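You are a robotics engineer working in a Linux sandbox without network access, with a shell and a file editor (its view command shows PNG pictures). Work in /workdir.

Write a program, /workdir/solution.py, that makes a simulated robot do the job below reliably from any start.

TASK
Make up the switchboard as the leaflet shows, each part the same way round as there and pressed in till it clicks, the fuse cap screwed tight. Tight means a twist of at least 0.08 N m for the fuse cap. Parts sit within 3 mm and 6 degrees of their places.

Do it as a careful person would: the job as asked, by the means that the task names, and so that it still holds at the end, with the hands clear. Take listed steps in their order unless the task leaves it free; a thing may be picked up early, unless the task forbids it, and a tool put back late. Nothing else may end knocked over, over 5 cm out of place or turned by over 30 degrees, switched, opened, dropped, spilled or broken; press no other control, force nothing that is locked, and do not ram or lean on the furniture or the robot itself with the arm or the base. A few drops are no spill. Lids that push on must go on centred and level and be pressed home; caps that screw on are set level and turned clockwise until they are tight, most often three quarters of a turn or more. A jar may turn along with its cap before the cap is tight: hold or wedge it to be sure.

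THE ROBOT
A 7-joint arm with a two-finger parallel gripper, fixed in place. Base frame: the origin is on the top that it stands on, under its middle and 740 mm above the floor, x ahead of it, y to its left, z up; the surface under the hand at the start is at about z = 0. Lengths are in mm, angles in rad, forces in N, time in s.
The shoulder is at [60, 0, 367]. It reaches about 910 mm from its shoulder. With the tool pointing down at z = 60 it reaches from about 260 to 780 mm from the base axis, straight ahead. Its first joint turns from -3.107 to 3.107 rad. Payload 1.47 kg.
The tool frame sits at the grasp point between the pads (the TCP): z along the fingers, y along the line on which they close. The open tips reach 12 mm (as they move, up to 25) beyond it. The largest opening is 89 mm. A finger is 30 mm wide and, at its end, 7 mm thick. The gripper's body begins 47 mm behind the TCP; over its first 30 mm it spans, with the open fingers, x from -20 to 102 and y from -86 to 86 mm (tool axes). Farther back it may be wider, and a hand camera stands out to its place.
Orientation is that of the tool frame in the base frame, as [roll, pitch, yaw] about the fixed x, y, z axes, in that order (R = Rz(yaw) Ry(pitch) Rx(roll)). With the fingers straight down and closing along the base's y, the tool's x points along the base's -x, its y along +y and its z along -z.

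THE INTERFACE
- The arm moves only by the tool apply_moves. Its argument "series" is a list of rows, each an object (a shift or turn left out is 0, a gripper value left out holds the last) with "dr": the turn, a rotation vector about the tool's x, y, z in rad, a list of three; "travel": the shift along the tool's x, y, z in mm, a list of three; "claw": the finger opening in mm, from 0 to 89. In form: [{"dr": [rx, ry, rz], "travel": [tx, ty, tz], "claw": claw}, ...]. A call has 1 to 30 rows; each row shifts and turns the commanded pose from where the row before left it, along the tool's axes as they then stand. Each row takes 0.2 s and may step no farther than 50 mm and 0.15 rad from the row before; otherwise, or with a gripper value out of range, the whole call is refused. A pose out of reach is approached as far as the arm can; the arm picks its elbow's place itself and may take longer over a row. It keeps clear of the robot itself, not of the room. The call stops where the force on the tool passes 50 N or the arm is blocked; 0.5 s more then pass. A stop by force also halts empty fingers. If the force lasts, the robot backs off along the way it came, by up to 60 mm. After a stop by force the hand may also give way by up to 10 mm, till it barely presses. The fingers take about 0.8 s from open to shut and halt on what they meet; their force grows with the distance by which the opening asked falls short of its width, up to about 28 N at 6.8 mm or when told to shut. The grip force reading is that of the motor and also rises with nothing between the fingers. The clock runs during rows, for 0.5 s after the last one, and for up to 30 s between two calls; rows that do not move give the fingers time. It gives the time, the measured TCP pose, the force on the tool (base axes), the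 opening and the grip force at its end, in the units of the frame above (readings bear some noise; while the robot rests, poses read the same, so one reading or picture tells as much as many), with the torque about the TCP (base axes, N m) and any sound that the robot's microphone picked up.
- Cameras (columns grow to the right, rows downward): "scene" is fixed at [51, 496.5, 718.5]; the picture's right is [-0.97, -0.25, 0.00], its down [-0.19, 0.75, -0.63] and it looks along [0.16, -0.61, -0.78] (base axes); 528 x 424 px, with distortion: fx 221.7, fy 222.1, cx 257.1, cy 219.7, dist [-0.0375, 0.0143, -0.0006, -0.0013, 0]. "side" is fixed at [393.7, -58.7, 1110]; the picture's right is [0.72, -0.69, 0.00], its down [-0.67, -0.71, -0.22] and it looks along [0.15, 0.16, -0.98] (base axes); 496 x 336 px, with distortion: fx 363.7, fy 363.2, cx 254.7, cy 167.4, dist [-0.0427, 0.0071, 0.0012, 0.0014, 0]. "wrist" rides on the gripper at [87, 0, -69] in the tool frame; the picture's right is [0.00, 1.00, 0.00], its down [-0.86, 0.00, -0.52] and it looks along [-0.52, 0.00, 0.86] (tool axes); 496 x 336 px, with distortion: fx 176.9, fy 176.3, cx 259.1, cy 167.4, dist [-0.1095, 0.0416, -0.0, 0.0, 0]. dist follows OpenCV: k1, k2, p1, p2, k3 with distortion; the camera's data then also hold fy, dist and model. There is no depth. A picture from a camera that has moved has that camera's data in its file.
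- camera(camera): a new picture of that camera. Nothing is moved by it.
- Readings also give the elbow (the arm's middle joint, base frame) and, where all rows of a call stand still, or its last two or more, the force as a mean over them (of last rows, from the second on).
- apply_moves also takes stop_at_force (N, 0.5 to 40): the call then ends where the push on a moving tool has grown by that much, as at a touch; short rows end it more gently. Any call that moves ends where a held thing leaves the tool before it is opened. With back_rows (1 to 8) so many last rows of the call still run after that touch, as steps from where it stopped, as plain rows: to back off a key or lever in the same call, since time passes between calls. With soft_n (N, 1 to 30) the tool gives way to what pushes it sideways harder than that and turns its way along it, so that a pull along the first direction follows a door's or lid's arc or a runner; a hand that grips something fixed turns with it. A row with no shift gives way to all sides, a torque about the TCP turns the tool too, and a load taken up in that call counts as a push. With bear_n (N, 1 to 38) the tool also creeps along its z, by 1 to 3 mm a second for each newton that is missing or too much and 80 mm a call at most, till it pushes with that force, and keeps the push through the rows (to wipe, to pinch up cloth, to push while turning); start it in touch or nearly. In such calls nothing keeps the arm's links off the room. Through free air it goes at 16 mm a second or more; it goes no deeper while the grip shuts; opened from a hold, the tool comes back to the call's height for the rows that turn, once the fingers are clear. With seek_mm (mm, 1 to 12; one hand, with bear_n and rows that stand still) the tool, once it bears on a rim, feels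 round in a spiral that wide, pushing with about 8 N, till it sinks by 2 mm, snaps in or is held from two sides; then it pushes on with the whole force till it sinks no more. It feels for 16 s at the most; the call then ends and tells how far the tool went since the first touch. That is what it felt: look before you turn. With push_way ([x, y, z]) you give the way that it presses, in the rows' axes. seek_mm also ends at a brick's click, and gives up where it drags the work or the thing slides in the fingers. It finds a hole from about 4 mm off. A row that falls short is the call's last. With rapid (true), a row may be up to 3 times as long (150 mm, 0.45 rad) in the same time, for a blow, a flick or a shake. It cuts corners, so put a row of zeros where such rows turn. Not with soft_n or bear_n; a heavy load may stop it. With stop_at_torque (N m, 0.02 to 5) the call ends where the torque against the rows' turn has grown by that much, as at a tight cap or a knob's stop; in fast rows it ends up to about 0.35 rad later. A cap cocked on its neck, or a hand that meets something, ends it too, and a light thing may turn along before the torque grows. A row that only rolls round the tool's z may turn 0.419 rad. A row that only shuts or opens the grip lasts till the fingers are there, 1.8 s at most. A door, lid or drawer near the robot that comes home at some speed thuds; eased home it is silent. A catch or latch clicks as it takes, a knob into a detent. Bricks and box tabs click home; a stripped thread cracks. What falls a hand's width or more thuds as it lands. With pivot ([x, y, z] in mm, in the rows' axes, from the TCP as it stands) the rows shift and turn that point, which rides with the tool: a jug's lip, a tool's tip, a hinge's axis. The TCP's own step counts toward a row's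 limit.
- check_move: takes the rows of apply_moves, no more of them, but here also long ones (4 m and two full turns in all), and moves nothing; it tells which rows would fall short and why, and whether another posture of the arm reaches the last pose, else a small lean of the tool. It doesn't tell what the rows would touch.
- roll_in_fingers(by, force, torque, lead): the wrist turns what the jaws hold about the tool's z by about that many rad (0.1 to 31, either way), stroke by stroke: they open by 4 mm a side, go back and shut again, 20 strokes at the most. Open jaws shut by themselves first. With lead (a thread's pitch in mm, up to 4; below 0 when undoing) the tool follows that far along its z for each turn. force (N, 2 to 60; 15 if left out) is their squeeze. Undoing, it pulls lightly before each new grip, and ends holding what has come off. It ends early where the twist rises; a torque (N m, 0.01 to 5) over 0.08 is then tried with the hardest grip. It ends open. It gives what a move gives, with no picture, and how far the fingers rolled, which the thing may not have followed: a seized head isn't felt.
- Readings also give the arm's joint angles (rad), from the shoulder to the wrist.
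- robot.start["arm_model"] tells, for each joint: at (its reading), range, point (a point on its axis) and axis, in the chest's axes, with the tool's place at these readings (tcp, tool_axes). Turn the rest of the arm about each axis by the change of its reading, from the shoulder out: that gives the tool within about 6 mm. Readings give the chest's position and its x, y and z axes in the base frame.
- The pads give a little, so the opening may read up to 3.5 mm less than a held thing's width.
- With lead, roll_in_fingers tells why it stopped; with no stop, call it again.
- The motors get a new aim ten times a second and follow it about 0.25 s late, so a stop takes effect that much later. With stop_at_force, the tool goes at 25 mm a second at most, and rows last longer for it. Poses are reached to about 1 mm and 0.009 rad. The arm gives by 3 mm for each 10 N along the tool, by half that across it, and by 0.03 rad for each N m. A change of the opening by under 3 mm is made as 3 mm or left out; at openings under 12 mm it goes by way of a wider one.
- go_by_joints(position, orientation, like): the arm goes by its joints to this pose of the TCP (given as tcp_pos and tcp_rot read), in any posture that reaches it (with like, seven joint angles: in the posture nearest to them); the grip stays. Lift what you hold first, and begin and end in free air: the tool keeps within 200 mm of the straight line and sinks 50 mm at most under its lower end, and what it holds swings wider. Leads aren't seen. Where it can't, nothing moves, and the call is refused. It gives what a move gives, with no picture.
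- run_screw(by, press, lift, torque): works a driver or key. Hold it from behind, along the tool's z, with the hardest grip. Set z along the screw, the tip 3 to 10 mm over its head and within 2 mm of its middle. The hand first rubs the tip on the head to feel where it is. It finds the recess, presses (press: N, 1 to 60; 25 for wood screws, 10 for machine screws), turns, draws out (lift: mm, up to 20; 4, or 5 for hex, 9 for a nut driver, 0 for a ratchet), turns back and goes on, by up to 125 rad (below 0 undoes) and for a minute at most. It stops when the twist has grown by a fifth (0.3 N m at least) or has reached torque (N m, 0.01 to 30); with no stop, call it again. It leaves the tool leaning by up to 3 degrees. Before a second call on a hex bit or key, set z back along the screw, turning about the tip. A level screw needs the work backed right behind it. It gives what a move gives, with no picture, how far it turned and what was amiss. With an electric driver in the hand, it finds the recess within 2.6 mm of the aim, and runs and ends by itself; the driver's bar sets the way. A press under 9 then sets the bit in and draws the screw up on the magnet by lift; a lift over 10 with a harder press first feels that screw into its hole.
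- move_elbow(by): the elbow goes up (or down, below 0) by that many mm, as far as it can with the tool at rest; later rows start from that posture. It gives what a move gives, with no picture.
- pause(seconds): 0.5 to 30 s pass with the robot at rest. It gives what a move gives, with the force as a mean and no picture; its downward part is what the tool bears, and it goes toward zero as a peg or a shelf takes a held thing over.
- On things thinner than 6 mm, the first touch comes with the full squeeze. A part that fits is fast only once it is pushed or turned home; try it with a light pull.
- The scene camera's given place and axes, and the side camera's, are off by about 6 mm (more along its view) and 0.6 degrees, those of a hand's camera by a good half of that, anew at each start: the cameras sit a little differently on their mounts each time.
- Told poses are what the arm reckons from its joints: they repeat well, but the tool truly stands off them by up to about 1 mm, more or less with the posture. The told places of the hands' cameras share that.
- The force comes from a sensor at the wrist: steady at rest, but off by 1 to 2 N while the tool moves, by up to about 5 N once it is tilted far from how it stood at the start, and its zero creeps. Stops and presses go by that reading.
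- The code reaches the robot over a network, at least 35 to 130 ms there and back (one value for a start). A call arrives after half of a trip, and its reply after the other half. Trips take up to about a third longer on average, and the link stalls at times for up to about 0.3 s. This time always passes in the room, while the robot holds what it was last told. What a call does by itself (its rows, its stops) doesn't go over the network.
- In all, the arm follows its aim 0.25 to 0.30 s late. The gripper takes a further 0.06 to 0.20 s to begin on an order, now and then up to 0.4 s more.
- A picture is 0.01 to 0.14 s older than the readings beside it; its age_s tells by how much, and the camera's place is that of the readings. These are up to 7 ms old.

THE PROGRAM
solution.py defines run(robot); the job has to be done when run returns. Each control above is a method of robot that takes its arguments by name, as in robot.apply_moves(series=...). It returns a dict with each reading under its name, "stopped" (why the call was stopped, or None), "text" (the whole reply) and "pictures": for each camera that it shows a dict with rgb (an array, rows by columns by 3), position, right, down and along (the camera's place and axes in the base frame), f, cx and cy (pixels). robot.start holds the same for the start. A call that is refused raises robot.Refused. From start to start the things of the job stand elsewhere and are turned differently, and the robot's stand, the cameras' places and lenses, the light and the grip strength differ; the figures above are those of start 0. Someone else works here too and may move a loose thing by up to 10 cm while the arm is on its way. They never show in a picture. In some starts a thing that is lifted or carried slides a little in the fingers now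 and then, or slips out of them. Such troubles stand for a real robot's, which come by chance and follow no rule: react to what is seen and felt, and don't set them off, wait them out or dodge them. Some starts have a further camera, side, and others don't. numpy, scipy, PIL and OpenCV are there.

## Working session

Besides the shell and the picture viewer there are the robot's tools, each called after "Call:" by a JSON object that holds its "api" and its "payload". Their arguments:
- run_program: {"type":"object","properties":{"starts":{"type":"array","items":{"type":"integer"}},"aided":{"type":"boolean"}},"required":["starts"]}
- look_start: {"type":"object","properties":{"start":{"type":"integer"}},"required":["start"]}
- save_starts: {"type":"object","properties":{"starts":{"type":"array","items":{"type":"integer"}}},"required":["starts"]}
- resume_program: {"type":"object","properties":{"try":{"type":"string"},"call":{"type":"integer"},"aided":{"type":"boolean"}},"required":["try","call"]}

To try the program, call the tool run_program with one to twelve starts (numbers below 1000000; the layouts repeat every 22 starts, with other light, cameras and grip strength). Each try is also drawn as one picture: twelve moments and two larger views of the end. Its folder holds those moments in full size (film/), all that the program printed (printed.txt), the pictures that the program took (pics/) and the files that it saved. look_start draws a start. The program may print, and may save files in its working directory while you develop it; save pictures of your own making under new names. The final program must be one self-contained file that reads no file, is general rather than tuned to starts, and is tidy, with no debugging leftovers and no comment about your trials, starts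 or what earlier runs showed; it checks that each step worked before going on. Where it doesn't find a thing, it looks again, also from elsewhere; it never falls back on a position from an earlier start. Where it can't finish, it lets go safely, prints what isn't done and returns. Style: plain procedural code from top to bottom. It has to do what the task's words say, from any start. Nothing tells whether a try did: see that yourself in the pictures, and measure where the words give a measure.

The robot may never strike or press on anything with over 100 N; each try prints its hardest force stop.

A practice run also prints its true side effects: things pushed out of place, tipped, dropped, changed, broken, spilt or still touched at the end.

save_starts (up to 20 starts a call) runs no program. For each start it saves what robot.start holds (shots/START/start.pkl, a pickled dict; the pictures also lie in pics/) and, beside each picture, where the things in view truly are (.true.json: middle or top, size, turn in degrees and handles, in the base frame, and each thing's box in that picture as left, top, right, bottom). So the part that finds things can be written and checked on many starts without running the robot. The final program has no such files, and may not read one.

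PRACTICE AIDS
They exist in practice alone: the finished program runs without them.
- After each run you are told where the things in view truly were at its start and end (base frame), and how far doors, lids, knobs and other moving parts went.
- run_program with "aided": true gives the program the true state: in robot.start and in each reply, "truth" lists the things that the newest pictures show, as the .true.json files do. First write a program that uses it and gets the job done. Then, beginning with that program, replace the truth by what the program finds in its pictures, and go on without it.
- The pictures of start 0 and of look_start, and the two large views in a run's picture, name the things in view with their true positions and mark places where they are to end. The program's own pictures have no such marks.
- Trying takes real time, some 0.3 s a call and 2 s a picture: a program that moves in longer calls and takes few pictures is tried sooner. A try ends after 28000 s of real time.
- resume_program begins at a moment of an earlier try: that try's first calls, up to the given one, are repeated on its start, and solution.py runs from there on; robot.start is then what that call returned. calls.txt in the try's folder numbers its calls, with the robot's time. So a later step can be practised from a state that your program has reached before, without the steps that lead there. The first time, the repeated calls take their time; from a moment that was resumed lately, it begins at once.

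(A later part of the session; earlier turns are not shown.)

```bash
cd /workdir; cat dev/p5_room.py dev/p6_grips.py dev/p7_move.py
```

```text
# ---------------------------------------------------------------- reach and room

ARM = {}
STEERED = [0, 1, 3, 4, 5, 6]


def read_arm(start):
    model, chest = start['arm_model'], (np.array(start['chest position']), np.array(start['chest axes']).T)
    axes, limits = np.array(model['axis']) @ chest[1].T, np.array(model['range']) + (.08, -.08)
    limits[3, 0] = .6
    ARM.update(at=np.array(model['at']), limits=limits, points=carry(chest, model['point']),
               axes=axes / np.linalg.norm(axes, axis=1)[:, None],
               tool=chain(chest, (np.array(model['tcp']), Rotation.from_matrix(np.array(model['tool_axes']).T).as_matrix())))


def forward(joints):
    """The tool's pose at these joint angles, and a point on each joint's axis and its direction."""
    link, points, axes = placed(), [], []
    for point, axis, angle in zip(ARM['points'], ARM['axes'], joints - ARM['at']):
        points.append(link[1] @ point + link[0])
        axes.append(link[1] @ axis)
        rotation = turn(axis * angle)
        link = chain(link, (point - rotation @ point, rotation))
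    return chain(link, ARM['tool']), np.array(points), np.array(axes)


def bearing(point):
    """The direction in which a point lies from the shoulder, and how far out."""
    x, y = (point - ARM['points'][0])[:2]
    return np.arctan2(y, x), np.hypot(x, y)


def joints_for(pose, seed=None):
    """Joint angles with the elbow straight up that bring the tool to a pose, or None."""
    position, axes = pose
    if seed is None:
        way, spin = bearing(position - 167 * axes[:, 2])[0], np.arctan2(axes[1, 0] + axes[0, 1], axes[0, 0] - axes[1, 1])
        seed = way, .2, 0, 1.8, 0, 1.2, (way - spin + np.pi) % (2 * np.pi) - np.pi
    joints = np.array(seed, float)
    for _ in range(25):
        tool, points, ways = forward(joints)
        miss = np.r_[(position - tool[0]) / 300, cv2.Rodrigues(axes @ tool[1].T)[0].ravel()]
        if np.linalg.norm(miss) < 1e-3:
            return joints
        slopes = np.vstack([np.cross(ways, tool[0] - points).T / 300, ways.T])[:, STEERED]
        step = np.linalg.solve(slopes.T @ slopes + 1e-3 * np.eye(6), slopes.T @ miss)
        joints[STEERED] += step * min(1, .5 / abs(step).max())
        joints = joints.clip(*ARM['limits'].T)
    return None


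def own_boxes(name):
    """Boxes that enclose a shape, each as rows of its three axes, its centre and its half sizes."""
    if (name, 'boxes') not in MODELS:
        boxes = []
        for _, outline, low, high in SHAPES[name]:
            centre, half = (*outline.mean(0), (low + high) / 2), np.r_[np.ptp(outline, axis=0), high - low] / 2
            if len(outline) > 8:
                boxes += [np.vstack([turn(UP * k * np.pi / 4), centre, half * (1, .42, 1)]) for k in range(4)]
            elif high - low > .6:
                boxes.append(np.vstack([np.eye(3), centre, half]))
        MODELS[name, 'boxes'] = np.array(boxes)
    return MODELS[name, 'boxes']


def solids(things):
    """The enclosing boxes of (name, pose) pairs."""
    rows = []
    for name, pose in things:
        boxes = own_boxes(name).copy()
        boxes[:, :4] = boxes[:, :4] @ pose[1].T
        boxes[:, 3] += pose[0]
        rows.append(boxes)
    return np.concatenate(rows)


def hand(tool, opening):
    return solids(fingers(tool, opening) + [('palm', tool)])


def forearm(joints):
    points = forward(joints)[1]
    return solids([('link', (spot, WORLD['kit'][1])) for spot in np.linspace(points[3], points[4], 4)[2:]])


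def obstacles(but=None):
    return solids(known(but) + [(name, WORLD['kit']) for name in ('table', 'walls', 'box margin')])


def gaps(ours, theirs, shifts, enough=12.):
    """The least distance between two sets of boxes for each shift of the first: at most enough, below 0 where they meet."""
    offsets = np.einsum('jak,ijk->ija', theirs[:, :3], ours[:, None, 3] - theirs[:, 3])
    distances = (abs(offsets) - theirs[:, 4]).max(2) - np.linalg.norm(ours[:, 4], axis=1)[:, None]
    rows, columns = np.nonzero(distances < enough + np.linalg.norm(shifts, axis=1).max())
    a, b = ours[rows], theirs[columns]
    ways = np.concatenate([a[:, :3], b[:, :3], np.cross(a[:, :3, None], b[:, None, :3]).reshape(-1, 9, 3)], 1)
    lengths = np.linalg.norm(ways, axis=2, keepdims=True)
    ways = np.where(lengths > 1e-3, ways / (lengths + 1e-9), a[:, :1])
    spans = sum(abs(ways @ box[:, :3].transpose(0, 2, 1)) @ box[:, 4, :, None] for box in (a, b))
    return (abs(ways @ (a - b)[:, 3, :, None] + ways @ shifts.T) - spans).max(1).min(0, initial=enough)


def gap(ours, theirs, enough=12.):
    return gaps(ours, theirs, np.zeros((1, 3)), enough)[0]


def view_pose(target, distance, spin=0.):
    """Joint angles from which the wrist camera looks at a point, or None."""
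    way = bearing(target)[0]
    for lean in (0, .2, -.2, .4, -.4, .6, -.6, .8, 1.):
        axes = turn(UP * way) @ turn((0, -lean, 0)) @ down(spin)
        tool = target - axes @ ((87, 0, -69) + distance * np.array([-.24, 0, .97])), axes
        joints = joints_for(tool)
        if joints is not None and joints[3] > .7 and np.hypot(*tool[0][:2]) > 230:
            if not WORLD.get('kit') or gap(np.vstack([hand(tool, 89), forearm(joints)]), obstacles(), 25) > 20:
                return joints
    return None

# ---------------------------------------------------------------- choosing grips

STANDOFF = 50
SLIDES = np.array([(side, 0, depth) for side in range(-14, 15, 2) for depth in np.arange(-7, 13, 1.25)])


def size_of(name):
    """The size of the piece by which a part is gripped."""
    return np.ptp(corners_of(SHAPES[name][0]), axis=0)


def grip_at(width, yaw, x, y, tips, lean=0.):
    """A grip from above, the fingertips at that height: the tool's pose on the part, and the width."""
    axes = turn((0, lean, 0)) @ down(yaw)
    return (np.array([x, y, tips]) - axes[:, 2] * fingertip(width), axes), width


def fitting_grips(name):
    """The grips in which a part can be fitted, each after its cost."""
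    width, ends = size_of(name)[1], (0, np.pi)
    if name == 'grid':
        return [(0, *grip_at(50, yaw + np.pi / 2, 0, -34, 3)) for yaw in ends] + [(3, *grip_at(width, yaw, 70, 0, 3)) for yaw in ends]
    if name == 'face plate':
        return [(abs(x) / 150 + 5 * abs(lean), *grip_at(width, yaw, x, 0, 2 + 15 * abs(lean), lean))
                for yaw in ends for x in (-67, 0, 67) for lean in (0, -.12, .12, -.24, .24)]
    if name.endswith('bar'):
        return [(abs(x) / 10, *grip_at(width, yaw, x, 0, 5)) for yaw in ends for x in (0, -8, 8)]
    if name in ROUND:
        return [(0, *grip_at(width, yaw, 0, 0, 25 if name == 'fuse' else 4)) for yaw in np.arange(12) * np.pi / 6]
    return [(abs(x) / 20, *grip_at(width, yaw, x, 0, 24.5)) for yaw in ends for x in (0, 5, -5)]


def lowest_lift(place, grip, width, others):
    """How far above its place a held part must stay, for the hand to clear what is there."""
    lifts = np.arange(-1.5, 20, .5)
    room = np.minimum(*[gaps(hand(chain(place, grip), opening), others, np.outer(lifts, UP)) for opening in (width - 1.5, width + 7)])
    return lifts[room > .4].min(initial=99)


def room_for(thing, tool, width, others, shifts):
    """For each shift of a grip: how much room the fingers have at their best opening, and that opening."""
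    own, openings = solids([(thing['name'], thing['pose'])]), np.minimum(width + np.array([6, 10, 17, 28]), 88)
    rooms = np.array([np.minimum(gaps(hand(tool, opening), others, shifts), gaps(hand(tool, opening), own, shifts) - 1)
                      for opening in openings]).round(1)
    return np.minimum(rooms.max(0), gaps(hand(tool, width), others, shifts) + .5), openings[rooms.clip(None, 6).argmax(0)]


def way_in(thing, tool, width, part, others, least=1.3):
    """How the hand gets to a grip and away with the part: a plan with its cost, or None."""
    (room,), (opening,) = room_for(thing, tool, width, others, np.zeros((1, 3)))
    joints = joints_for(tool) if room > least else None
    for way in (UP - tool[1][:, 2], -tool[1][:, 2]) if joints is not None else ():
        way = way / np.linalg.norm(way)
        hover = joints_for(shifted(tool, way * STANDOFF), joints)
        path = np.outer((0, 10, 20, 35, STANDOFF), way)
        hand_gaps, part_gaps = (gaps(ours, others, path) for ours in (hand(tool, opening), solids([(thing['name'], part)])))
        if hover is None or abs(hover - joints).max() > .6 or gap(np.vstack([forearm(joints), forearm(hover)]), others) < 8:
            continue
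        if hand_gaps.min() > least - .5 and part_gaps.min() > min(part_gaps[0], 0) - .5:
            tried = sum(distance < 10 and angle < .7 for distance, angle in (apart(tool, old) for old in thing.get('tried', [])))
            cost = .3 * max(4 - room, 0) + 2 * tried + 3 * max(.8 - joints[3], joints[3] - 2.95, 0)
            return {'cost': cost, 'tool': tool, 'width': width, 'opening': opening, 'way': way, 'hover': hover}
    return None


def fitting_plan(thing, place):
    """The best way to pick a part up so that it can be fitted at once, or None."""
    name, others, plans = thing['name'], obstacles(thing), []
    for cost, grip, width in fitting_grips(name) if name in FRAMES or tilt_of(thing['pose']) < .06 else ():
        plan = way_in(thing, chain(thing['pose'], grip), width, thing['pose'], others)
        for spin in same_turns(name)[::2 if name in ROUND else 1] if plan else ():
            goal = chain(WORLD['board'], chain(place, placed(yaw=spin)))
            if name in ROUND and abs(chain(goal, grip)[1][:, 0] @ WORLD['board'][1][:, 0]) < .95:
                continue
            joints = joints_for(chain(shifted(goal, UP * 20), grip))
            if joints is not None:
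                extra = .25 * lowest_lift(goal, grip, width, others) + .1 * abs(joints[6]) + .1 * abs(plan['hover'][6])
                plans.append({**plan, 'cost': plan['cost'] + cost + extra, 'grip': grip, 'spin': spin})
    return min((plan for plan in plans if plan['cost'] < 12), key=lambda plan: plan['cost'], default=None)


def approaches(thing):
    """The ways to come at a part: cost, the tool's axes on the part, width, and the turn that closing gives the part."""
    name, upward, ways = thing['name'], thing['pose'][1][2], []
    size = size_of(name)
    closings, skews = list(zip(np.eye(3)[:2], size)), (0, -.2, .2, -.4, .4)
    if name in ROUND and abs(upward[2]) > .8:
        closings, skews = [(axes[0], size[0]) for axes in spins(np.arange(12) * np.pi / 12)], (0,)
    elif name in ROUND:
        closings = [(np.cross(upward, UP) / np.hypot(*upward[:2]), size[0]), (UP, size[2])]
    for (closing, width), sign, lean, skew in itertools.product(closings, (1, -1), np.arange(-7, 8) * .16, skews):
        if abs(closing @ upward) < .87 and width < 65:
            along = (closing @ upward) * closing - upward
            along = turn(closing * lean) @ along / np.linalg.norm(along)
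            ways.append((along @ upward + 1 + 2.5 * abs(skew), np.c_[np.cross(sign * closing, along), sign * closing, along], width, skew))
    return sorted(ways, key=lambda way: way[0])


def hold_costs(name, axes):
    """For each slide of the fingertips from the middle of a part: a cost that grows as the pads cover less of it."""
    size = size_of(name) * np.where(abs(axes[:, 1]) > .9, 0, 1)
    if name in ROUND and not axes[2, 1]:
        size = size * UP
    patch = (np.array(list(itertools.product(*[spread(length, 1) for length in size]))) - .5) * size @ axes
    inside = np.minimum(15 - abs(patch[:, 0] - SLIDES[:, :1]), SLIDES[:, 2:] - patch[:, 2])
    covered = ((inside + .5) / 6.5).clip(0, 1).sum(1)
    return 4 / np.sqrt(covered + 1e-3) + .01 * np.hypot(SLIDES[:, 0], SLIDES[:, 2] - 9)


def rests_for(name, axes):
    """The ways in which a part may be let go over flat ground, as (cost, pose over the origin)."""
    rests, closing = [], axes[:, 1]
    lies = RESTS[:5] if name not in ROUND or closing[2] else [RESTS[0], turn(closing * np.pi / 2), turn(-closing * np.pi / 2)]
    for k, lie in enumerate(lies):
        tool = lie @ axes
        for tip in (0, .1, .2, .35, .5)[:1 if k else 5 if name in ROUND else 3] if abs(tool[2, 1]) < .1 and tool[2, 2] < .2 else ():
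            rotation = turn(-tool[:, 1] * tip * np.sign(tool[2, 0])) @ lie
            position = -rotation @ centre_of(name) * (1, 1, 0) - UP * (corners_in(name) @ rotation[2]).min()
            rests.append((4 * (k > 0) + 2 * tip + (1 + rotation[2] @ axes[:, 2]) / 2, (position, rotation)))
    return rests


def free_spots(thing):
    """Flat, clear places at an easy reach, the handiest first."""
    heights, spots = height_map(known(thing)), []
    patch = np.c_[np.mgrid[-44:45:4, -44:45:4].reshape(2, -1).T, np.zeros(23 * 23)]
    patch = patch[np.linalg.norm(patch, axis=1) < 45]
    for x, y in itertools.product(range(-380, 381, 20), (-230, -200, -165, -68, -30, 10, 130)):
        spot = carry(WORLD['kit'], (x, y, 0))
        ground, reach = ground_under(heights, spot + patch), bearing(spot)[1]
        if np.ptp(ground) < .5 and ground[0] < 13 and 330 < reach < 620:
            cost = abs(reach - 460) + .3 * np.linalg.norm(spot - thing['pose'][0]) + .2 * (ground_under(heights, spot + 2 * patch) > 20).sum()
            spots.append((cost, spot + UP * ground[0]))
    return [spot for _, spot in sorted(spots, key=lambda spot: spot[0])]


def set_down_plan(thing, grip, width, rest, spots, others, least=1.3):
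    """Where a held part can be set down in this rest, with the hand turned much as it took it: a plan, or None."""
    taken = chain(thing['pose'], grip)
    heading = yaw_of(taken) - bearing(taken[0])[0] - yaw_of(chain(rest, grip))
    for spin, spot in itertools.product((0, .6, -.6, 1.2, -1.2, 1.9, -1.9, 2.6, -2.6), spots[:6]):
        part = chain(placed(*spot, bearing(spot)[0] + heading + spin), rest)
        plan = way_in({'name': thing['name'], 'pose': part}, chain(part, grip), width, part, others, least)
        if plan and plan['cost'] < 2 / least ** 2 and plan['hover'][5] > -.6:
            return {**plan, 'part': part, 'ground': spot[2]}
    return None


def staging_plan(thing):
    """The best way to pick a part up so that it can be set down handier, upright if that can be, or None."""
    name, others, spots, best = thing['name'], obstacles(thing), free_spots(thing), {'cost': 14}
    middle, table = middle_of(thing), solids([('table', placed())])
    for cost, axes, width, skew in approaches(thing):
        costs = cost + hold_costs(name, axes)
        grip = corners_of(SHAPES[name][0]).mean(0) - axes[:, 2] * fingertip(width), axes
        part = chain((middle, turn(UP * skew)), shifted(thing['pose'], -middle))
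        tool, rests = chain(part, grip), rests_for(name, axes)
        if not rests or costs.min() + min(extra for extra, _ in rests) > best['cost'] - .1 or joints_for(tool) is None:
            continue
        room, _ = room_for(thing, tool, width, others, SLIDES @ tool[1].T)
        for extra, rest in rests if room.max() > 1.3 else ():
            low = chain(rest, grip)
            clear = gaps(hand(low, width), table, SLIDES @ low[1].T) > 2.5
            totals = np.where(clear & (room > 1.3), costs + extra + .3 * (4 - room).clip(0), 99)
            k = totals.argmin()
            slid = shifted(grip, axes @ SLIDES[k])
            plan = way_in(thing, chain(part, slid), width, part, others) if totals[k] < best['cost'] else None
            if plan and plan['cost'] + costs[k] + extra < best['cost'] and set_down_plan(thing, slid, width, rest, spots, others):
                best = {**plan, 'cost': plan['cost'] + costs[k] + extra, 'grip': slid, 'rest': rest}
    return best if 'rest' in best else None

# ---------------------------------------------------------------- moving

NOW = {'held': None, 'clicks': 0}
STIFFNESS = 3.3


def note(reply):
    NOW.update(tool=(np.array(reply['tcp_pos']), Rotation.from_euler('xyz', reply['tcp_rot']).as_matrix()),
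               joints=np.array(reply['joint angles']), force=np.array(reply['force']), opening=reply['opening'],
               stopped=reply['stopped'], clicks=NOW['clicks'] + any(sound in reply['text'] for sound in ('snap', 'click')))
    log_reply(reply)  # dev
    return reply


def act(rows, **options):
    return note(NOW['robot'].apply_moves(series=rows, **options))


def set_opening(opening):
    act([{'claw': float(np.clip(opening, 0, 89))}, {}])


def slide(goal, step=40, **options):
    """Moves the tool straight to a pose. Tells whether it got there unhindered."""
    position, axes = NOW['tool']
    twist, shift = turn_of(axes.T @ goal[1]), goal[0] - position
    count = min(int(max(np.linalg.norm(shift) / step, np.linalg.norm(twist) / .12)) + 1, 29)
    act([{'dr': list(twist / count), 'travel': list(shift / count @ axes @ turn(twist * k / count))} for k in range(count)] + [{}], **options)
    return not NOW['stopped'] and apart(NOW['tool'], goal)[0] < 3


def reach(goal):
    """Moves the tool to a pose and takes out what it misses it by."""
    for _ in range(3):
        distance, angle = apart(NOW['tool'], goal)
        if distance > .3 or angle > .004:
            slide(goal)


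def touch_down(depth):
    """Lowers the tool slowly by so much. Tells whether it met something."""
    slide(shifted(NOW['tool'], -UP * depth), 1.2, stop_at_force=3)
    return bool(NOW['stopped'])


def press(lowest, limit):
    """Pushes down step by step, giving way sideways, till a click, the force limit or the lowest height. Tells whether it clicked."""
    zero, clicks, load = NOW['force'], NOW['clicks'], np.zeros(3)
    for _ in range(30):
        left = NOW['tool'][0][2] - lowest
        if NOW['clicks'] > clicks or load[2] > limit or left < .4:
            break
        act([{'travel': list(np.r_[.1 * load[:2], -min(left + .3, 1.8 if load[2] > 4 else 3.5)] @ NOW['tool'][1])}, {}])
        load = NOW['force'] - zero
        log('~%.1f/%.0f,%.0f,%.0f' % (NOW['tool'][0][2] - lowest, *load), end=' ')  # dev
    NOW['depth'] = NOW['tool'][0][2]
    if load[2] > 3:
        act([{'travel': list(UP * load[2] / STIFFNESS @ NOW['tool'][1])}])
    log('click' if NOW['clicks'] > clicks else 'no click')  # dev
    return NOW['clicks'] > clicks


def holding():
    return NOW['held'] is not None and abs(NOW['opening'] - NOW['width']) < 3.5


def held_pose(tool=None):
    return chain(tool or NOW['tool'], inverse(NOW['grip']))


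def spare_room(route):
    """By how much the hand and its load keep clearer than need be of all things, along a route of joint angles."""
    path = np.vstack([np.linspace(a, b, 3 + int(abs(b - a).max() * 7)) for a, b in zip(route, route[1:])])
    tools, others = [forward(joints)[0] for joints in path], obstacles(NOW['held'])
    room = []
    for joints, tool in zip(path, tools):
        load = [solids([(NOW['held']['name'], held_pose(tool))])] if NOW['held'] else []
        room.append(gap(np.vstack([hand(tool, NOW['opening']), forearm(joints), *load]), others, 45))
    need = [room[end] - 2 + .15 * np.linalg.norm([tool[0] - tools[end][0] for tool in tools], axis=1) for end in (0, -1)]
    return (room - np.minimum(np.minimum(*need), 42)).min()


def swing(joints, halvings=3):
    """Goes to these joint angles in one joint move, or in several if that is refused."""
    position, axes = forward(joints)[0]
    try:
        note(NOW['robot'].go_by_joints(position=list(position), orientation=list(Rotation.from_matrix(axes).as_euler('xyz')),
                                       like=list(joints)))
    except NOW['robot'].Refused:
        log('refused', NOW['joints'].round(2), joints.round(2), sys.exc_info()[1])  # dev
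        if not halvings:
            raise
        swing((NOW['joints'] + joints) / 2, halvings - 1)
        swing(joints, halvings - 1)


def fly(goal):
    """Goes to these joint angles, over all that is in the way. Ends early if what the hand holds slips out."""
    start, raised, best = NOW['joints'], -np.eye(7)[1], (-np.inf, None)
    for stops in ([], *[[(start + goal) / 2 + raised * by] for by in (.2, .4)],
                  *[[start + raised * by, goal + raised * by] for by in (.2, .4, .7)]):
        if best[0] < 0:
            best = max(best, (spare_room([start, *stops, goal]), stops), key=lambda option: option[0])
    log('fly %d %.0f' % (len(best[1]), best[0]), end=' ')  # dev
    for joints in [*best[1], goal]:
        if holding() or not NOW['held']:
            swing(joints)


def snapshot():
    act([{}])
    picture = NOW['robot'].camera(camera='wrist')['pictures']['wrist']  # final
    reply = NOW['robot'].camera(camera='wrist'); picture = reply['pictures']['wrist']; log_picture(picture, reply)  # dev
    CAMERA['cast'] = np.median(picture['rgb'][305:330, 200:320].reshape(-1, 3), 0) / (138, 133, 123)
    return view_from(picture, NOW['tool'], NOW['opening'])


def tour(targets):
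    """Views of (point, distance, spin) targets, as far as they can be had."""
    views = []
    for target, distance, spin in targets:
        joints = view_pose(np.array(target, float), distance, spin)
        if joints is not None:
            if WORLD.get('kit'):
                fly(joints)
            else:
                swing(joints)
            views.append(snapshot())
    return views
```

```bash
cd /workdir; cat dev/p8_look.py
```

```text
# ---------------------------------------------------------------- looking

ROUNDS = ((0, 140), (-260, 100), (-380, -60), (-200, -90), (0, -140), (200, -90), (380, -60), (260, 100))
LEVEL = (20, 20, .01, .01, .01, 10)


def locate_kit():
    """Finds the kit and measures the box. Returns the close views that were taken."""
    for target in ((430, 0, 0), (350, -300, 0), (350, 300, 0), (100, -450, 0), (100, 450, 0)):
        wide = tour([(target, 540, 0)])
        match = 0
        for level in (1.1, .85, 1.4):
            if wide and match < 45:
                learn_colours(level * CAMERA['cast'] / CAMERA['cast'].mean())
                match, kit = find_kit(wide[0])
        log('kit match', match)  # dev
        if match >= 45:
            set_kit(kit)
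            views = tour([(kit[0] + UP * 40, 260, spin) for spin in (-1.5, 0, 1.5)])
            (kit,), share = fit_edges(views, [(edges_of('box'), sharpen_kit(kit, wide + views), 1)], (8, 6, 4, 2), LEVEL, True)
            log('box share', share, kit[0], yaw_of(kit))  # dev
            if share > .5:
                floor = carry(kit, [(x, y, 15) for x in range(-70, 71, 10) for y in (-30, -22, 22, 30)])
                learn_colours(np.mean([np.median(pixels(view['rgb'], project(eye_of(view), floor)), 0) for view in views], 0)
                              / (200, 193, 173))
                set_kit(kit)
                return views
            CAMERA['error'] = np.zeros(6)
    raise RuntimeError('the kit was not found')


def locate_frame(thing, views):
    """Measures where the grid or the plate lies, searching round its last place if need be. Tells whether it was found."""
    name, start = thing['name'], thing['pose']
    model = surface(name, 5)[surface(name, 5)[:, 5] > .5]
    for view in views:
        explain(view, known(thing))

    def score(states):
        return likeness(model, np.c_[states[:, :2], np.full(len(states), start[0][2])], spins(states[:, 2]), views)

    for play in (0, 25, 70):
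        _, state = climb(score, (*start[0][:2], yaw_of(start)), (play, play, play / 250), play // 5, 160)
        rough = placed(*state[:2], start[0][2], state[2])
        (pose,), share = fit_edges(views, [(edges_of(name), rough, 0)], (4, 3, 2, 1.5), (10, 10, 3, 1, 1, 5) if play else LEVEL)
        log(name, 'play', play, 'share %.2f' % share)  # dev
        if share > .55:
            thing['pose'] = pose
            return True
    return False


def look_closer(spots):
    """Takes two more looks at each spot and enters what is there, while parts are missing."""
    for spot in spots:
        if len(WORLD['things']) < len(WORLD['open']):
            log('closer', carry(inverse(WORLD['kit']), spot).round())  # dev
            discover(tour([(spot, 210, spin) for spin in (-.8, .8)]), 120)


def survey():
    """Finds the kit and all its parts, and calibrates the camera on the way."""
    views = locate_kit()
    views += tour([(carry(WORLD['kit'], (x, y, 25)), 290, 0) for x, y in ROUNDS])
    for name, home in (*HOMES.items(), ('fuse', placed(0, 150, 12))):
        pose = chain(WORLD['kit'], home)
        WORLD['things'].append({'name': name, 'pose': pose, 'options': {name: (9, pose)}})
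    frames = [thing for thing in WORLD['things'][:2] if locate_frame(thing, views)]
    poses, _ = fit_edges(views, [(edges_of('box'), WORLD['kit'], 1)] + [(edges_of(thing['name']), thing['pose'], 1) for thing in frames],
                         (4, 3, 2, 1.5), LEVEL, True)
    set_kit(poses[0])
    for thing, pose in zip(frames, poses[1:]):
        thing['pose'] = pose
    look_closer(discover(views)[:5])
    log_world()  # dev


def forget(thing):
    WORLD['things'] = [other for other in WORLD['things'] if other is not thing]


def review(views):
    """Forgets the parts that the views show to be gone, and enters the new ones. Returns the unexplained spots."""
    for thing in [thing for thing in WORLD['things'] if thing['name'] not in (*FRAMES, 'fuse')]:
        close = [view for view in views if np.linalg.norm(eye_of(view)[0] - middle_of(thing)) < 330]
        for view in close:
            explain(view, known(thing))
        close = [view for view in close if lookup(view, carry(thing['pose'], corners_in(thing['name'])))[1].mean() > .7]
        if close and likeness_at(thing['name'], thing['pose'], close) < .1 * SIZES[thing['name']]:
            log('gone', thing['name'])  # dev
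            forget(thing)
    return discover(views, 120)


def hunt(name):
    """Looks for a part, first where one was last missed, then all over."""
    log('hunt', name)  # dev
    near = NOW.pop('missed', None)
    rounds = [[(carry(WORLD['kit'], (x, y, 25)), 290, spin) for x, y in ((0, 0), *ROUNDS)] for spin in (0, 1.2)]
    rounds.append([(carry(WORLD['kit'], (x, y, 0)), 330, 0) for x, y in ((-500, 150), (-500, -200), (-250, -280), (0, -280),
                                                                         (250, -280), (500, -200), (500, 150))])
    if near is not None:
        rounds.insert(0, [((*near[:2], 25), 300, spin) for spin in (-1.3, 0, 1.3)])
    for targets in rounds:
        left = review(tour(targets))
        if not named(name):
            look_closer(left[:4])
        if named(name):
            return
    raise RuntimeError('the %s was not found' % name)


def inspect(thing, views):
    """Measures a loose part anew and checks what it is. Tells whether it is still known under its name."""
    name, before = thing['name'], thing['pose']
    if name in FRAMES:
        return locate_frame(thing, views) or locate_frame(thing, tour([(before[0], 320, spin) for spin in (-1, 1)]))
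    for view in views:
        explain(view, known(thing))
    if name == 'fuse' and tilt_of(before) < .1:
        pose, share = align(views, name, before, (2, 2, .01, .3, .3, .01))
        options = {name: (1 + share, pose)} if share > .2 else {}
    else:
        options = identify(views, height_map(known(thing)), middle_of(thing), thing)
    log('inspect', name, {k: round(float(v[0]), 2) for k, v in options.items()})  # dev
    earlier = {other: quality for other, (quality, _) in thing['options'].items()}
    for other, (quality, pose) in options.items():
        options[other] = quality + .5 * max(earlier.get(other, 0) - max(earlier.values()), -.2), pose
    thing.update(options=options, name=None)
    assign()
    if thing['name'] != name:
        NOW['missed'] = before[0]
        return False
    pose = thing['pose']
    unsure = abs(pose[1][2, 2]) < .6 and (name in ROUND or marks_shown(name, pose, views) < .3)
    twins = [chain(chain(pose, change), placed(yaw=spin)) for change in look_alikes(name)[:4 if unsure else 1] for spin in same_turns(name)]
    thing['pose'] = min(twins, key=lambda twin: apart(twin, before)[1])
    log_truth(name, thing['pose'], before)  # dev
    return True


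def hide(view, things):
    """Masks what these things cover in a view."""
    if things:
        view['free'] = view['free'] & ~ndimage.binary_dilation(trace(eye_of(view), things)[1], iterations=3)


def measure_board(views):
    """Measures the board's place by its topmost frame."""
    name, place = [('box', placed()), *[part for part in WORLD['fitted'] if part[0] in FRAMES]][-1]
    for view in views:
        if name == 'grid':
            hide(view, [(other, chain(WORLD['board'], spot)) for other, spot in WORLD['fitted'][3:]])
        if NOW['held']:
            hide(view, [(NOW['held']['name'], held_pose())])
    (pose,), share = fit_edges(views, [(edges_of(name), chain(WORLD['board'], place), int(name == 'box'))],
                               (3, 2, 1.5), (1, 1, .01, .01, .01, 1))
    log('board %.2f' % share, (chain(inverse(WORLD['kit']), chain(pose, inverse(place)))[0][:2]).round(1), '%.2f' % np.degrees(yaw_of(pose) - yaw_of(WORLD['kit'])), end=' ')  # dev
    if share > .4:
        WORLD['board'] = chain(pose, inverse(place))


def measure_grip(view):
    """Checks whether the part has slid in the fingers, and notes how it sits now. Tells whether it could be made out."""
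    name, start, axes = NOW['held']['name'], held_pose(), NOW['tool'][1]
    explain(view, [])
    if name in FRAMES:
        (pose,), share = fit_edges([view], [(edges_of(name), start, 0)], (8, 5, 3, 2, 1.5), (3, 3, 2, 5, 5, 1))
        slid = share > .4 and (apart(pose, start)[0] > 2.5 or apart(pose, start)[1] > .012)
        before = share  # dev
    else:
        before = align([view], name, start, (.5, .5, .4, .1, .1, .2), axes, 4)[1]
        guesses = [shifted(start, shift) for shift in (0 * UP, -4 * UP, -8 * UP, 5 * axes[:, 0], -5 * axes[:, 0])]
        pose, share = max((align([view], name, guess, (2, .5, 4, .2, 3, .3), axes, 10) for guess in guesses[:1 if before > .5 else 5]),
                          key=lambda fit: fit[1])
        slid = share > max(before + .2, .55)
    log('grip %.2f %.2f' % (before, share), 'SLID' * bool(slid), (axes.T @ (pose[0] - start[0])).round(1), np.degrees(axes.T @ turn_of(pose[1] @ start[1].T)).round(0), end=' ')  # dev
    if slid:
        NOW['grip'] = chain(inverse(pose), NOW['tool'])
    return share > .15
```

```bash
cd /workdir; cat dev/p9_job.py; cat dev/hooks.py; cat dev/lib.py; cat dev/build.py
```

```text
# ---------------------------------------------------------------- handling

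def release(extra):
    NOW['held'] = None
    set_opening(NOW['width'] + extra)


def check_hold():
    """Tells whether the part is still in the fingers; if not, it has to be looked for."""
    if NOW['held'] and not holding():
        log('LOST', NOW['held']['name'], NOW['opening'])  # dev
        NOW['missed'] = NOW['tool'][0]
        forget(NOW['held'])
        release(20)
    return NOW['held'] is not None


def grasp(thing, plan):
    """From above a part, takes hold of it and lifts it. Tells whether that worked."""
    tool, back = plan['tool'], shifted(plan['tool'], plan['way'] * STANDOFF)
    if apart(NOW['tool'], back)[0] > 2:
        slide(back)
    arrived = slide(tool, 5, stop_at_force=6) or apart(NOW['tool'], tool)[0] < 2
    if arrived:
        set_opening(0)
    log('grasp', arrived, (NOW['tool'][0] - tool[0]).round(1), NOW['opening'], 'of %.1f' % plan['width'])  # dev
    if not arrived or abs(NOW['opening'] - plan['width']) > 3:
        thing.setdefault('tried', []).append(tool)
        set_opening(plan['opening'])
        slide(back)
        return False
    NOW.update(held=thing, width=NOW['opening'], grip=chain(plan['grip'], chain(inverse(tool), NOW['tool'])))
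    slide(back, 25)
    return check_hold()


def set_down(rest):
    """Sets the held part on a free spot, in this rest."""
    thing = NOW['held']
    plan = set_down_plan(thing, NOW['grip'], NOW['width'], rest, free_spots(thing), obstacles(thing), .3)
    if plan is None:
        raise RuntimeError('no room was found to set the %s down' % thing['name'])
    fly(plan['hover'])
    if check_hold():
        measure_grip(snapshot())
        part = held_pose(plan['tool'])
        height = carry(part, corners_in(thing['name']))[:, 2].min() - carry(plan['part'], corners_in(thing['name']))[:, 2].min()
        slide(shifted(plan['tool'], UP * (6 - min(height, 0))))
        touch_down(14 - min(height, 0))
        log('set down', (NOW['tool'][0] - plan['tool'][0]).round(1), NOW['stopped'])  # dev
        part = held_pose()
        thing['pose'] = placed(*part[0][:2], plan['ground'], yaw_of(part)) if tilt_of(part) < .65 else part
        release(14)
        slide(shifted(NOW['tool'], plan['way'] * STANDOFF))
        inspect(thing, [snapshot()])


def take(name, place):
    """One try at getting a part into a grip in which it can be fitted. Returns that grip's plan, or None."""
    if not named(name):
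        hunt(name)
    plans = [(fitting_plan(thing, place), thing) for thing in named(name)]
    plan, thing = min(plans, key=lambda pair: pair[0]['cost'] if pair[0] else 20 + tilt_of(pair[1]['pose']))
    views = []
    if name not in FRAMES and (not plan or plan['cost'] > 4):
        views = tour([(middle_of(thing), 200, spin) for spin in (-1.3, 1.3)])
        if views and not inspect(thing, views):
            return None
        plan = fitting_plan(thing, place)
        if not plan or plan['cost'] > 4:
            plan = staging_plan(thing) or plan
    if not plan:
        log('NO PLAN', name)  # dev
        review(tour([(middle_of(thing), 230, spin) for spin in (-.7, .7)]))
        return None
    log('take', name, 'stage %d' % np.degrees(tilt_of(plan['rest'])) if 'rest' in plan else 'fit', 'cost %.1f lean %d open %d' % (plan['cost'], np.degrees(np.arccos(-plan['tool'][1][2, 2].clip(-1, 1))), plan['opening']))  # dev
    before = thing['pose']
    fly(plan['hover'])
    set_opening(plan['opening'])
    if not inspect(thing, [snapshot(), *views]):
        return None
    change = chain(thing['pose'], inverse(before))
    tool = chain(change, plan['tool'])
    distance, angle = apart(tool, plan['tool'])
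    fresh = distance < 8 and angle < .2 and way_in(thing, tool, plan['width'], chain(tool, inverse(plan['grip'])), obstacles(thing), .5)
    if not fresh or not grasp(thing, {**plan, 'tool': tool, 'way': fresh['way']}):
        return None
    if 'rest' in plan:
        set_down(plan['rest'])
        return None
    return plan


# ---------------------------------------------------------------- fitting

STEPS = [('neutral bar', -50, 0, 16), ('earth bar', 50, 0, 16), ('grid', 0, 0, 52),
         ('lamp', -82.25, 34, 43), ('fuse holder', -58.75, 34, 43),
         *[('light switch', x, 34, 43) for x in (-35.25, -11.75, 11.75)], ('bell push', 35.25, 34, 43), ('fan regulator', 70.5, 34, 43),
         ('socket', -70.5, -34, 43), ('socket', 0, -34, 43), ('charger', 70.5, -34, 43),
         ('power switch', -35.25, -34, 43), ('power switch', 35.25, -34, 43),
         ('face plate', 0, 0, 65.5), ('fuse', -58.75, 34, 56), ('knob', 70.5, 34, 75), ('fuse cap', -58.75, 34, 76)]
# How far above its seat a part first meets what takes it; 22 for the modules.
ENTRIES = {'neutral bar': 1.5, 'earth bar': 1.5, 'grid': 5, 'face plate': 12, 'fuse': 23, 'knob': 8, 'fuse cap': 12}
NUDGES = [(0, 0), (0, .9), (0, -.9), (.9, 0), (-.9, 0)]


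def lift_of(seat):
    return held_pose()[0][2] - seat[0][2]


def thumb(name, seat, limit):
    """Presses a part home with the fingertips, beside any stem or raised end. Tells whether it is home."""
    opening, aside = 20 if name == 'fan regulator' else 0, (4, -6, 0) if size_of(name)[0] == 23 else (0, 0, 0)
    top = max(high for _, outline, _, high in SHAPES[name][:1 if opening else None] if outline[:, 1].min() < 1)
    spot = carry(seat, (0, 0, top + fingertip(opening))) + WORLD['board'][1] @ aside
    postures = [joints_for((spot + UP * 45, WORLD['board'][1] @ down(yaw))) for yaw in (0, np.pi)]
    joints = min((joints for joints in postures if joints is not None), key=lambda joints: abs(joints[6] - NOW['joints'][6]))
    axes = forward(joints)[0][1]
    if apart(NOW['tool'], (spot, axes))[1] > .5:
        fly(joints)
    set_opening(opening)
    reach((spot + UP * (NOW['lift'] + 4), axes))
    touch_down(NOW['lift'] + 7)
    log('thumb %.1f' % (NOW['tool'][0][2] - spot[2]), end=' ')  # dev
    if name == 'face plate' and NOW['tool'][0][2] - spot[2] > 4:
        act([{}] * 2, bear_n=6, seek_mm=6)
        log('drag', (NOW['tool'][0] - spot).round(1), NOW['stopped'], end=' ')  # dev
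    clicked = press(spot[2] - 3, limit)
    NOW['lift'] = NOW['depth'] - spot[2]
    slide((spot + UP * 45, axes))
    log('thumb lift %.1f' % NOW['lift'])  # dev
    return NOW['lift'] < (1.8 if clicked else .6)


def screw_cap():
    """Turns the cap, which rests on its holder, till it is tight. Tells whether it got tight."""
    act([{}] * 4, bear_n=4)
    for _ in range(3):
        reply = note(NOW['robot'].roll_in_fingers(by=12, force=20, torque=.14, lead=1))
        log(reply['text'].split('fingers rolled')[-1].replace('\n', ' '), NOW['tool'][0])  # dev
        if 'torque asked for' in (reply['stopped'] or ''):
            return True
    return False


def lead_in(name, seat):
    """Brings the held part into its place, as far as the fingers may go. Tells whether it is in, and whether it clicked."""
    entry, others = ENTRIES.get(name, 22), obstacles(NOW['held'])
    floor, clicks = lowest_lift(seat, NOW['grip'], NOW['width'], others), NOW['clicks']
    for nudge in NUDGES:
        goal = chain(shifted(seat, seat[1] @ (*nudge, 0)), NOW['grip'])
        reach(shifted(goal, UP * (entry + 2.5)))
        if not check_hold():
            break
        log('floor %.1f' % floor, end=' ')  # dev
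        met = touch_down(min(entry + 2.5 - floor, 16 if name == 'fuse cap' else 8))
        log('probe %.1f' % lift_of(seat), met, end=' ')  # dev
        if met and lift_of(seat) > max(entry - 2.5, floor + 1.5) and not name.endswith('bar'):
            act([{}] * 2, bear_n=4, seek_mm=3)
            log('seek %.1f' % lift_of(seat), (seat[1].T @ (held_pose()[0] - seat[0]))[:2].round(1), end=' ')  # dev
            if lift_of(seat) > max(entry - 2.5, floor + 1.5):
                slide(shifted(NOW['tool'], UP * 5))
                continue
        NOW['lift'] = lift_of(seat)
        if name not in (*FRAMES, 'knob', 'fuse cap') and NOW['clicks'] == clicks:
            press(goal[0][2] + floor, 5 if name == 'fuse' else 24)
            NOW['lift'] = NOW['depth'] - goal[0][2]
        clicked = NOW['clicks'] > clicks
        if clicked or not name.endswith('bar'):
            return True, clicked
        slide(shifted(NOW['tool'], UP * 5))
    return False, False


def put_in(place):
    """Fits the held part at its place on the board. Tells whether it is home."""
    thing = NOW['held']
    name, hover = thing['name'], UP * max(ENTRIES.get(thing['name'], 22) + 25, 80 - place[0][2])
    fly(joints_for(chain(shifted(chain(WORLD['board'], place), hover), NOW['grip'])))
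    if not check_hold():
        return False
    view = snapshot()
    seen = measure_grip(view)
    if name not in FRAMES:
        measure_board([view])
    seat = chain(WORLD['board'], place)
    entered, clicked = lead_in(name, seat) if seen or name in (*FRAMES, 'fuse') else (False, False)
    if not entered:
        slide(shifted(NOW['tool'], hover))
        if check_hold():
            set_down(placed())
        return False
    thing['pose'] = held_pose()
    home = screw_cap() if name == 'fuse cap' else (clicked or name == 'fuse') and NOW['lift'] < 2.5
    release(7)
    slide(shifted(NOW['tool'], UP * 35))
    return home or name != 'fuse cap' and any(thumb(name, seat, limit) for limit in ((6,) if name == 'fuse' else (26, 36)))


def fit(name, place):
    """Gets a part of this name home at its place, trying anew after a mishap."""
    if name in FRAMES:
        measure_board(tour([(WORLD['board'][0] + UP * 60, 220, spin) for spin in (-1.5, 1.5)]))
        log_truth(name, chain(WORLD['board'], place))  # dev
    for _ in range(20):
        plan = take(name, place)
        thing = NOW['held']
        if plan and put_in(chain(place, placed(yaw=plan['spin']))):
            forget(thing)
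            WORLD['open'].remove(name)
            WORLD['fitted'].append((name, place))
            log_fitted(name, place)  # dev
            return
    raise RuntimeError('the %s did not go home' % name)


def withdraw():
    """Sets down what the hand still holds and takes the hand clear."""
    try:
        if holding():
            set_down(placed())
    except RuntimeError:
        slide(shifted(NOW['tool'], -UP * 200), 8, stop_at_force=4)
        release(14)
    slide(shifted(NOW['tool'], -NOW['tool'][1][:, 2] * 80))


def run(robot):
    NOW['robot'] = robot
    note(robot.start)
    read_arm(robot.start)  # final
    if 'arm_model' in robot.start: read_arm(robot.start)  # dev
    WORLD['open'] = [name for name, *_ in STEPS]
    try:
        survey()  # final
        for name, *spot in STEPS:  # final
        if not resume(robot):  # dev
            survey()  # dev
        for name, *spot in STEPS[len(WORLD['fitted']):]:  # dev
            log_step(name)  # dev
            fit(name, placed(*spot))
    except (RuntimeError, robot.Refused) as trouble:
        print('Stopped: %s. Not fitted: %s.' % (trouble, ', '.join(WORLD['open'])))
    withdraw()
    log_end()  # dev

import sys, pickle, time, os, copy
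DEV = {'pics': [], 'truth': [], 'time': 0, 't0': time.time(), 'file': None, 'calls': 0}
TRUE_NAMES = {'indicator lamp': 'lamp', 'socket module': 'socket', 'charger module': 'charger', 'grey grid': 'grid', 'gold face plate': 'face plate', 'cartridge fuse': 'fuse'}
def log(*a, end='\n'):
    if DEV['file'] is None: DEV['file'] = open('log.txt', 'w')
    print(*a, end=end, file=DEV['file'], flush=True)
def log_reply(reply):
    DEV['time'] = reply['time']
    if reply['stopped'] and 'force on the tool changed' not in reply['stopped'] and 'it sank' not in reply['stopped']: log('[stop: %s]' % reply['stopped'][:110], end=' ')
    for l in reply['text'].split('\n'):
        if l.startswith('heard') and 'snap' not in l or 'out of reach' in l: log('[%s]' % l[:90], end=' ')
def state():
    return copy.deepcopy(dict(WORLD=WORLD, ARM=ARM, CAMERA={k: CAMERA[k] for k in ('error', 'gain') if k in CAMERA}, NOW={k: v for k, v in NOW.items() if k != 'robot'}))
def log_picture(picture, reply):
    DEV['truth'] = reply.get('truth') or []
    DEV['pics'].append(dict(pic=dict(picture, rgb=cv2.imencode('.png', np.asarray(picture['rgb'], np.uint8))[1]), truth=DEV['truth'], **state()))
    with open('pics.pkl', 'ab') as f: pickle.dump(DEV['pics'][-1], f)
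    log('#%d' % (len(DEV['pics']) - 1), end=' ')
def log_world():
    log('camera', CAMERA['error'].round(2), CAMERA['gain'].round(2), len(WORLD['things']))
    log(' | '.join('%s %d,%d t%d' % (t['name'], *carry(inverse(WORLD['kit']), middle_of(t))[:2], np.degrees(tilt_of(t['pose']))) for t in WORLD['things']))
def log_truth(name, pose, before=None):
    c = carry(pose, centre_of(name)); out = ''
    if before is not None: out = 'moved %.1f %.1f° t%d' % (apart(pose, before)[0], np.degrees(apart(pose, before)[1]), np.degrees(tilt_of(pose)))
    if DEV['truth']:
        t = min(DEV['truth'], key=lambda t: np.linalg.norm(t['centre'] - c))
        if np.linalg.norm(t['centre'] - c) < 25:
            out += ' true %s e%s yaw %.0f tilt %d foot %.0f' % (t['name'], (WORLD['kit'][1].T @ (c - t['centre']))[:2].round(1), (np.degrees(yaw_of(pose)) - t['yaw'] + 180) % 360 - 180, t['tilt'], t['foot_top_z'][0])
    log('   ', out)
def log_fitted(name, place):
    if 'truth' in NOW['robot'].start and DEV.get('check'):
        snapshot(); log_truth(name, chain(WORLD['board'], place))
def log_step(name):
    k = len(WORLD['fitted']); pickle.dump(state(), open('step%d.pkl' % k, 'wb'))
    log('\n== %d %s t=%.1f real %d' % (k, name, DEV['time'], time.time() - DEV['t0']))
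def log_end():
    log('\nEND t=%.0f real %d' % (DEV['time'], time.time() - DEV['t0'])); print('fitted', len(WORLD['fitted']))
def resume(robot):
    if robot.start['time'] < 1: return False
    s = pickle.load(open(open('/workdir/dev/resume.txt').read().strip(), 'rb'))
    WORLD.update(s['WORLD']); ARM.update(s['ARM']); CAMERA.update(s['CAMERA']); learn_colours(CAMERA['gain'])
    return True
DEV['check'] = True
import glob,pickle,sys,time,os
sys.path[:0]=['/workdir/v','/workdir']
sys.path.append('/workdir/dev'); from build import source; open('/tmp/src.py','w').write(source(False)); exec(compile(source(False),'/tmp/src.py','exec')); DEV['file']=sys.stdout
from m import sheet
def load(i):
    f=sorted(glob.glob(f'/workdir/runs/01[56]_start{i}/pics.pkl'))[0]; D=pickle.load(open(f,'rb'))
    CAMERA.clear(); CAMERA.update(error=np.zeros(6))
    D['views']=[view_from(p['pic'],(np.array(p['tcp_pos']),Rotation.from_euler('xyz',p['tcp_rot']).as_matrix()),p['opening']) for p in D['pics']]
    T={}
    for L in [D['start']['truth']]+[p['truth'] for p in D['pics']]:
        for t in L:
            if not any(k[0]==t['name'] and np.linalg.norm(np.array(k[1])-t['centre'])<8 for k in T): T[t['name'],tuple(t['centre'])]=t
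    D['truth']=list(T.values()); return D
STARTS=[0,1,3,5,6,8,9,10,11,12,13,18,20,21]
def draw(view,name,pose,im,s=1,col=(0,255,255),o=(0,0)):
    eye=eye_of(view)
    for pc in SHAPES[name]:
        u=((project(eye,carry(pose,corners_of(pc)))-o+.5)*s-.5); n=len(u)//2
        for q in (u[:n],u[n:]): cv2.polylines(im,[np.round(q*16).astype(np.int32)],True,col,1,cv2.LINE_AA,4)
def u8(v): return v['rgb'].clip(0,255).astype(np.uint8)
NAMES={'indicator lamp':'lamp','socket module':'socket','charger module':'charger','grey grid':'grid','gold face plate':'face plate','cartridge fuse':'fuse'}
def true_things(D):
    out=[]
    for t in D['truth']:
        out.append((NAMES.get(t['name'],t['name']),placed(*t['centre'][:2],t['foot_top_z'][0],np.radians(t['yaw'])),t))
    return out

def pics(run):
    out=[]
    with open(f'/workdir/runs/{run}/pics.pkl','rb') as f:
        try:
            while True: out.append(pickle.load(f))
        except EOFError: pass
    CAMERA.clear(); CAMERA.update(out[-1]['CAMERA']); learn_colours(CAMERA['gain'])
    return out
def restore(P,k):
    import copy
    s=copy.deepcopy(P[k]); WORLD.clear(); WORLD.update(s['WORLD']); ARM.update(s['ARM']); NOW.update(s['NOW']); CAMERA['error']=s['CAMERA']['error']; DEV['truth']=s['truth']
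    return view_from(dict(s['pic'],rgb=cv2.imdecode(s['pic']['rgb'],1)),NOW['tool'],NOW['opening'])
def crop(v,name,pose,r=45,s=4,over=True,g=1):
    c=project(eye_of(v),carry(pose,centre_of(name))); o=np.int32(np.clip(c-r,0,np.array(SIZE)-2*r))
    im=(255*(u8(v)[o[1]:o[1]+2*r,o[0]:o[0]+2*r]/255)**g).astype(np.uint8); im=cv2.resize(im,None,fx=s,fy=s,interpolation=cv2.INTER_CUBIC)
    if over: draw(v,name,pose,im,s,o=o)
    return im
def near(name): return min(named(name),key=lambda t:np.linalg.norm(t['pose'][0]-NOW['tool'][0]))
import glob,sys
def source(final):
    out=[]
    for f in sorted(glob.glob('/workdir/dev/p[0-9]_*.py')):
        for l in open(f).read().rstrip('\n').split('\n'):
            if l.endswith('  # dev'):
                if not final: out.append(l)
            elif l.endswith('  # final'):
                if final: out.append(l[:-9])
            else: out.append(l)
        out.append('')
    s='\n'.join(out)
    return s if final else s+open('/workdir/dev/hooks.py').read()
if __name__=='__main__':
    s=source('final' in sys.argv)+(open('/workdir/dev/extra.py').read() if 'extra' in sys.argv else ''); compile(s,'s','exec'); open('/workdir/solution.py','w').write(s); print(s.count('\n'),'lines')
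```

```bash
cd /workdir; cat /tmp/lg.sh /tmp/odd.sh /tmp/sub.py /tmp/r.sh; ls runs | tail -30; ls runs/022_start36 runs/022_start36/*/ | head -60; cat runs/022_start36/log.txt; cat runs/022_start36/printed.txt
```

```text
for d in "$@"; do echo "#### $d"; sed -E 's/(~[-0-9.]+\/[-0-9,]+ ){2,}((~[-0-9.]+\/[-0-9,]+ ){2})/… \2/; s/stopped in row [0-9]+: the force on the tool changed.*got/touch/; s/fly [0-9] [0-3] //g' $d/log.txt | grep -v '^$' | cut -c1-${W:-330}; done
for d in "$@"; do echo "## $d $(grep -c '^take' $d/log.txt) takes $(tail -1 $d/log.txt) $(grep '^camera' $d/log.txt | sed 's/.*\] \[/[/')"; W=300 bash /tmp/lg.sh $d | awk '/^== /{s=$2} {print s": "$0}' | grep -E 'LOST|SLID|hunt|gone|closer|NO PLAN|refused|stop:|heard|grasp False|moved ([4-9]|[1-9][0-9]+)\.|out of reach|\{\}|drag|probe.*probe|thumb lift ([2-9]|1[0-9.])|play [27]|kit match -?[0-4]?[0-9]\.' | grep -v 'torque asked' | cut -c1-${C:-200}; awk '/^grasp True/{d=$(NF-2)-$NF; if(d>3||d<-3)print "   width",$0}' $d/log.txt; done
def sub(f,a,b,n=1):
    p=f'/workdir/dev/{f}.py'; s=open(p).read(); assert s.count(a)>=1,(f,a); open(p,'w').write(s.replace(a,b) if n==0 else s.replace(a,b,n))
def between(f,a,b,new):
    p=f'/workdir/dev/{f}.py'; s=open(p).read(); i=s.index(a); j=s.index(b,i+1) if b else len(s); open(p,'w').write(s[:i]+new+s[j:])
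export OMP_NUM_THREADS=1 OPENBLAS_NUM_THREADS=1; (python3 $1 0 1 3 5 6 8 9 > /tmp/a.txt 2>&1 &  python3 $1 10 11 12 13 18 20 21 > /tmp/b.txt 2>&1; wait); cat /tmp/a.txt /tmp/b.txt
018_start13
018_start3
018_start5
018_start9
019_start22
019_start23
019_start25
019_start27
019_start28
019_start30
019_start31
019_start33
019_start34
019_start35
019_start40
019_start43
020_start27
021_start27
022_start24
022_start26
022_start29
022_start32
022_start34
022_start35
022_start36
022_start37
022_start38
022_start39
022_start41
022_start42
runs/022_start36:
calls.txt
film
film.png
log.txt
pics
pics.pkl
printed.txt
solution.py

runs/022_start36/film/:
00_0s.png
01_0s.png
02_8s.png
03_8s.png
04_13s.png
05_13s.png
06_19s.png
07_19s.png
08_25s.png
09_25s.png
10_29s.png
11_29s.png

runs/022_start36/pics/:
000_scene.json
000_scene.png
000_side.json
000_side.png
000_wrist.json
000_wrist.png
003_wrist.json
003_wrist.png
007_wrist.json
007_wrist.png
011_wrist.json
011_wrist.png
015_wrist.json
015_wrist.png
019_wrist.json
019_wrist.png
#0 kit match 0
#1 kit match 0
#2 kit match 0
#3 kit match 0
#4 kit match 0

END t=29 real 49
Stopped: the kit was not found. Not fitted: neutral bar, earth bar, grid, lamp, fuse holder, light switch, light switch, light switch, bell push, fan regulator, socket, socket, charger, power switch, power switch, face plate, fuse, knob, fuse cap.
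fitted 0
```

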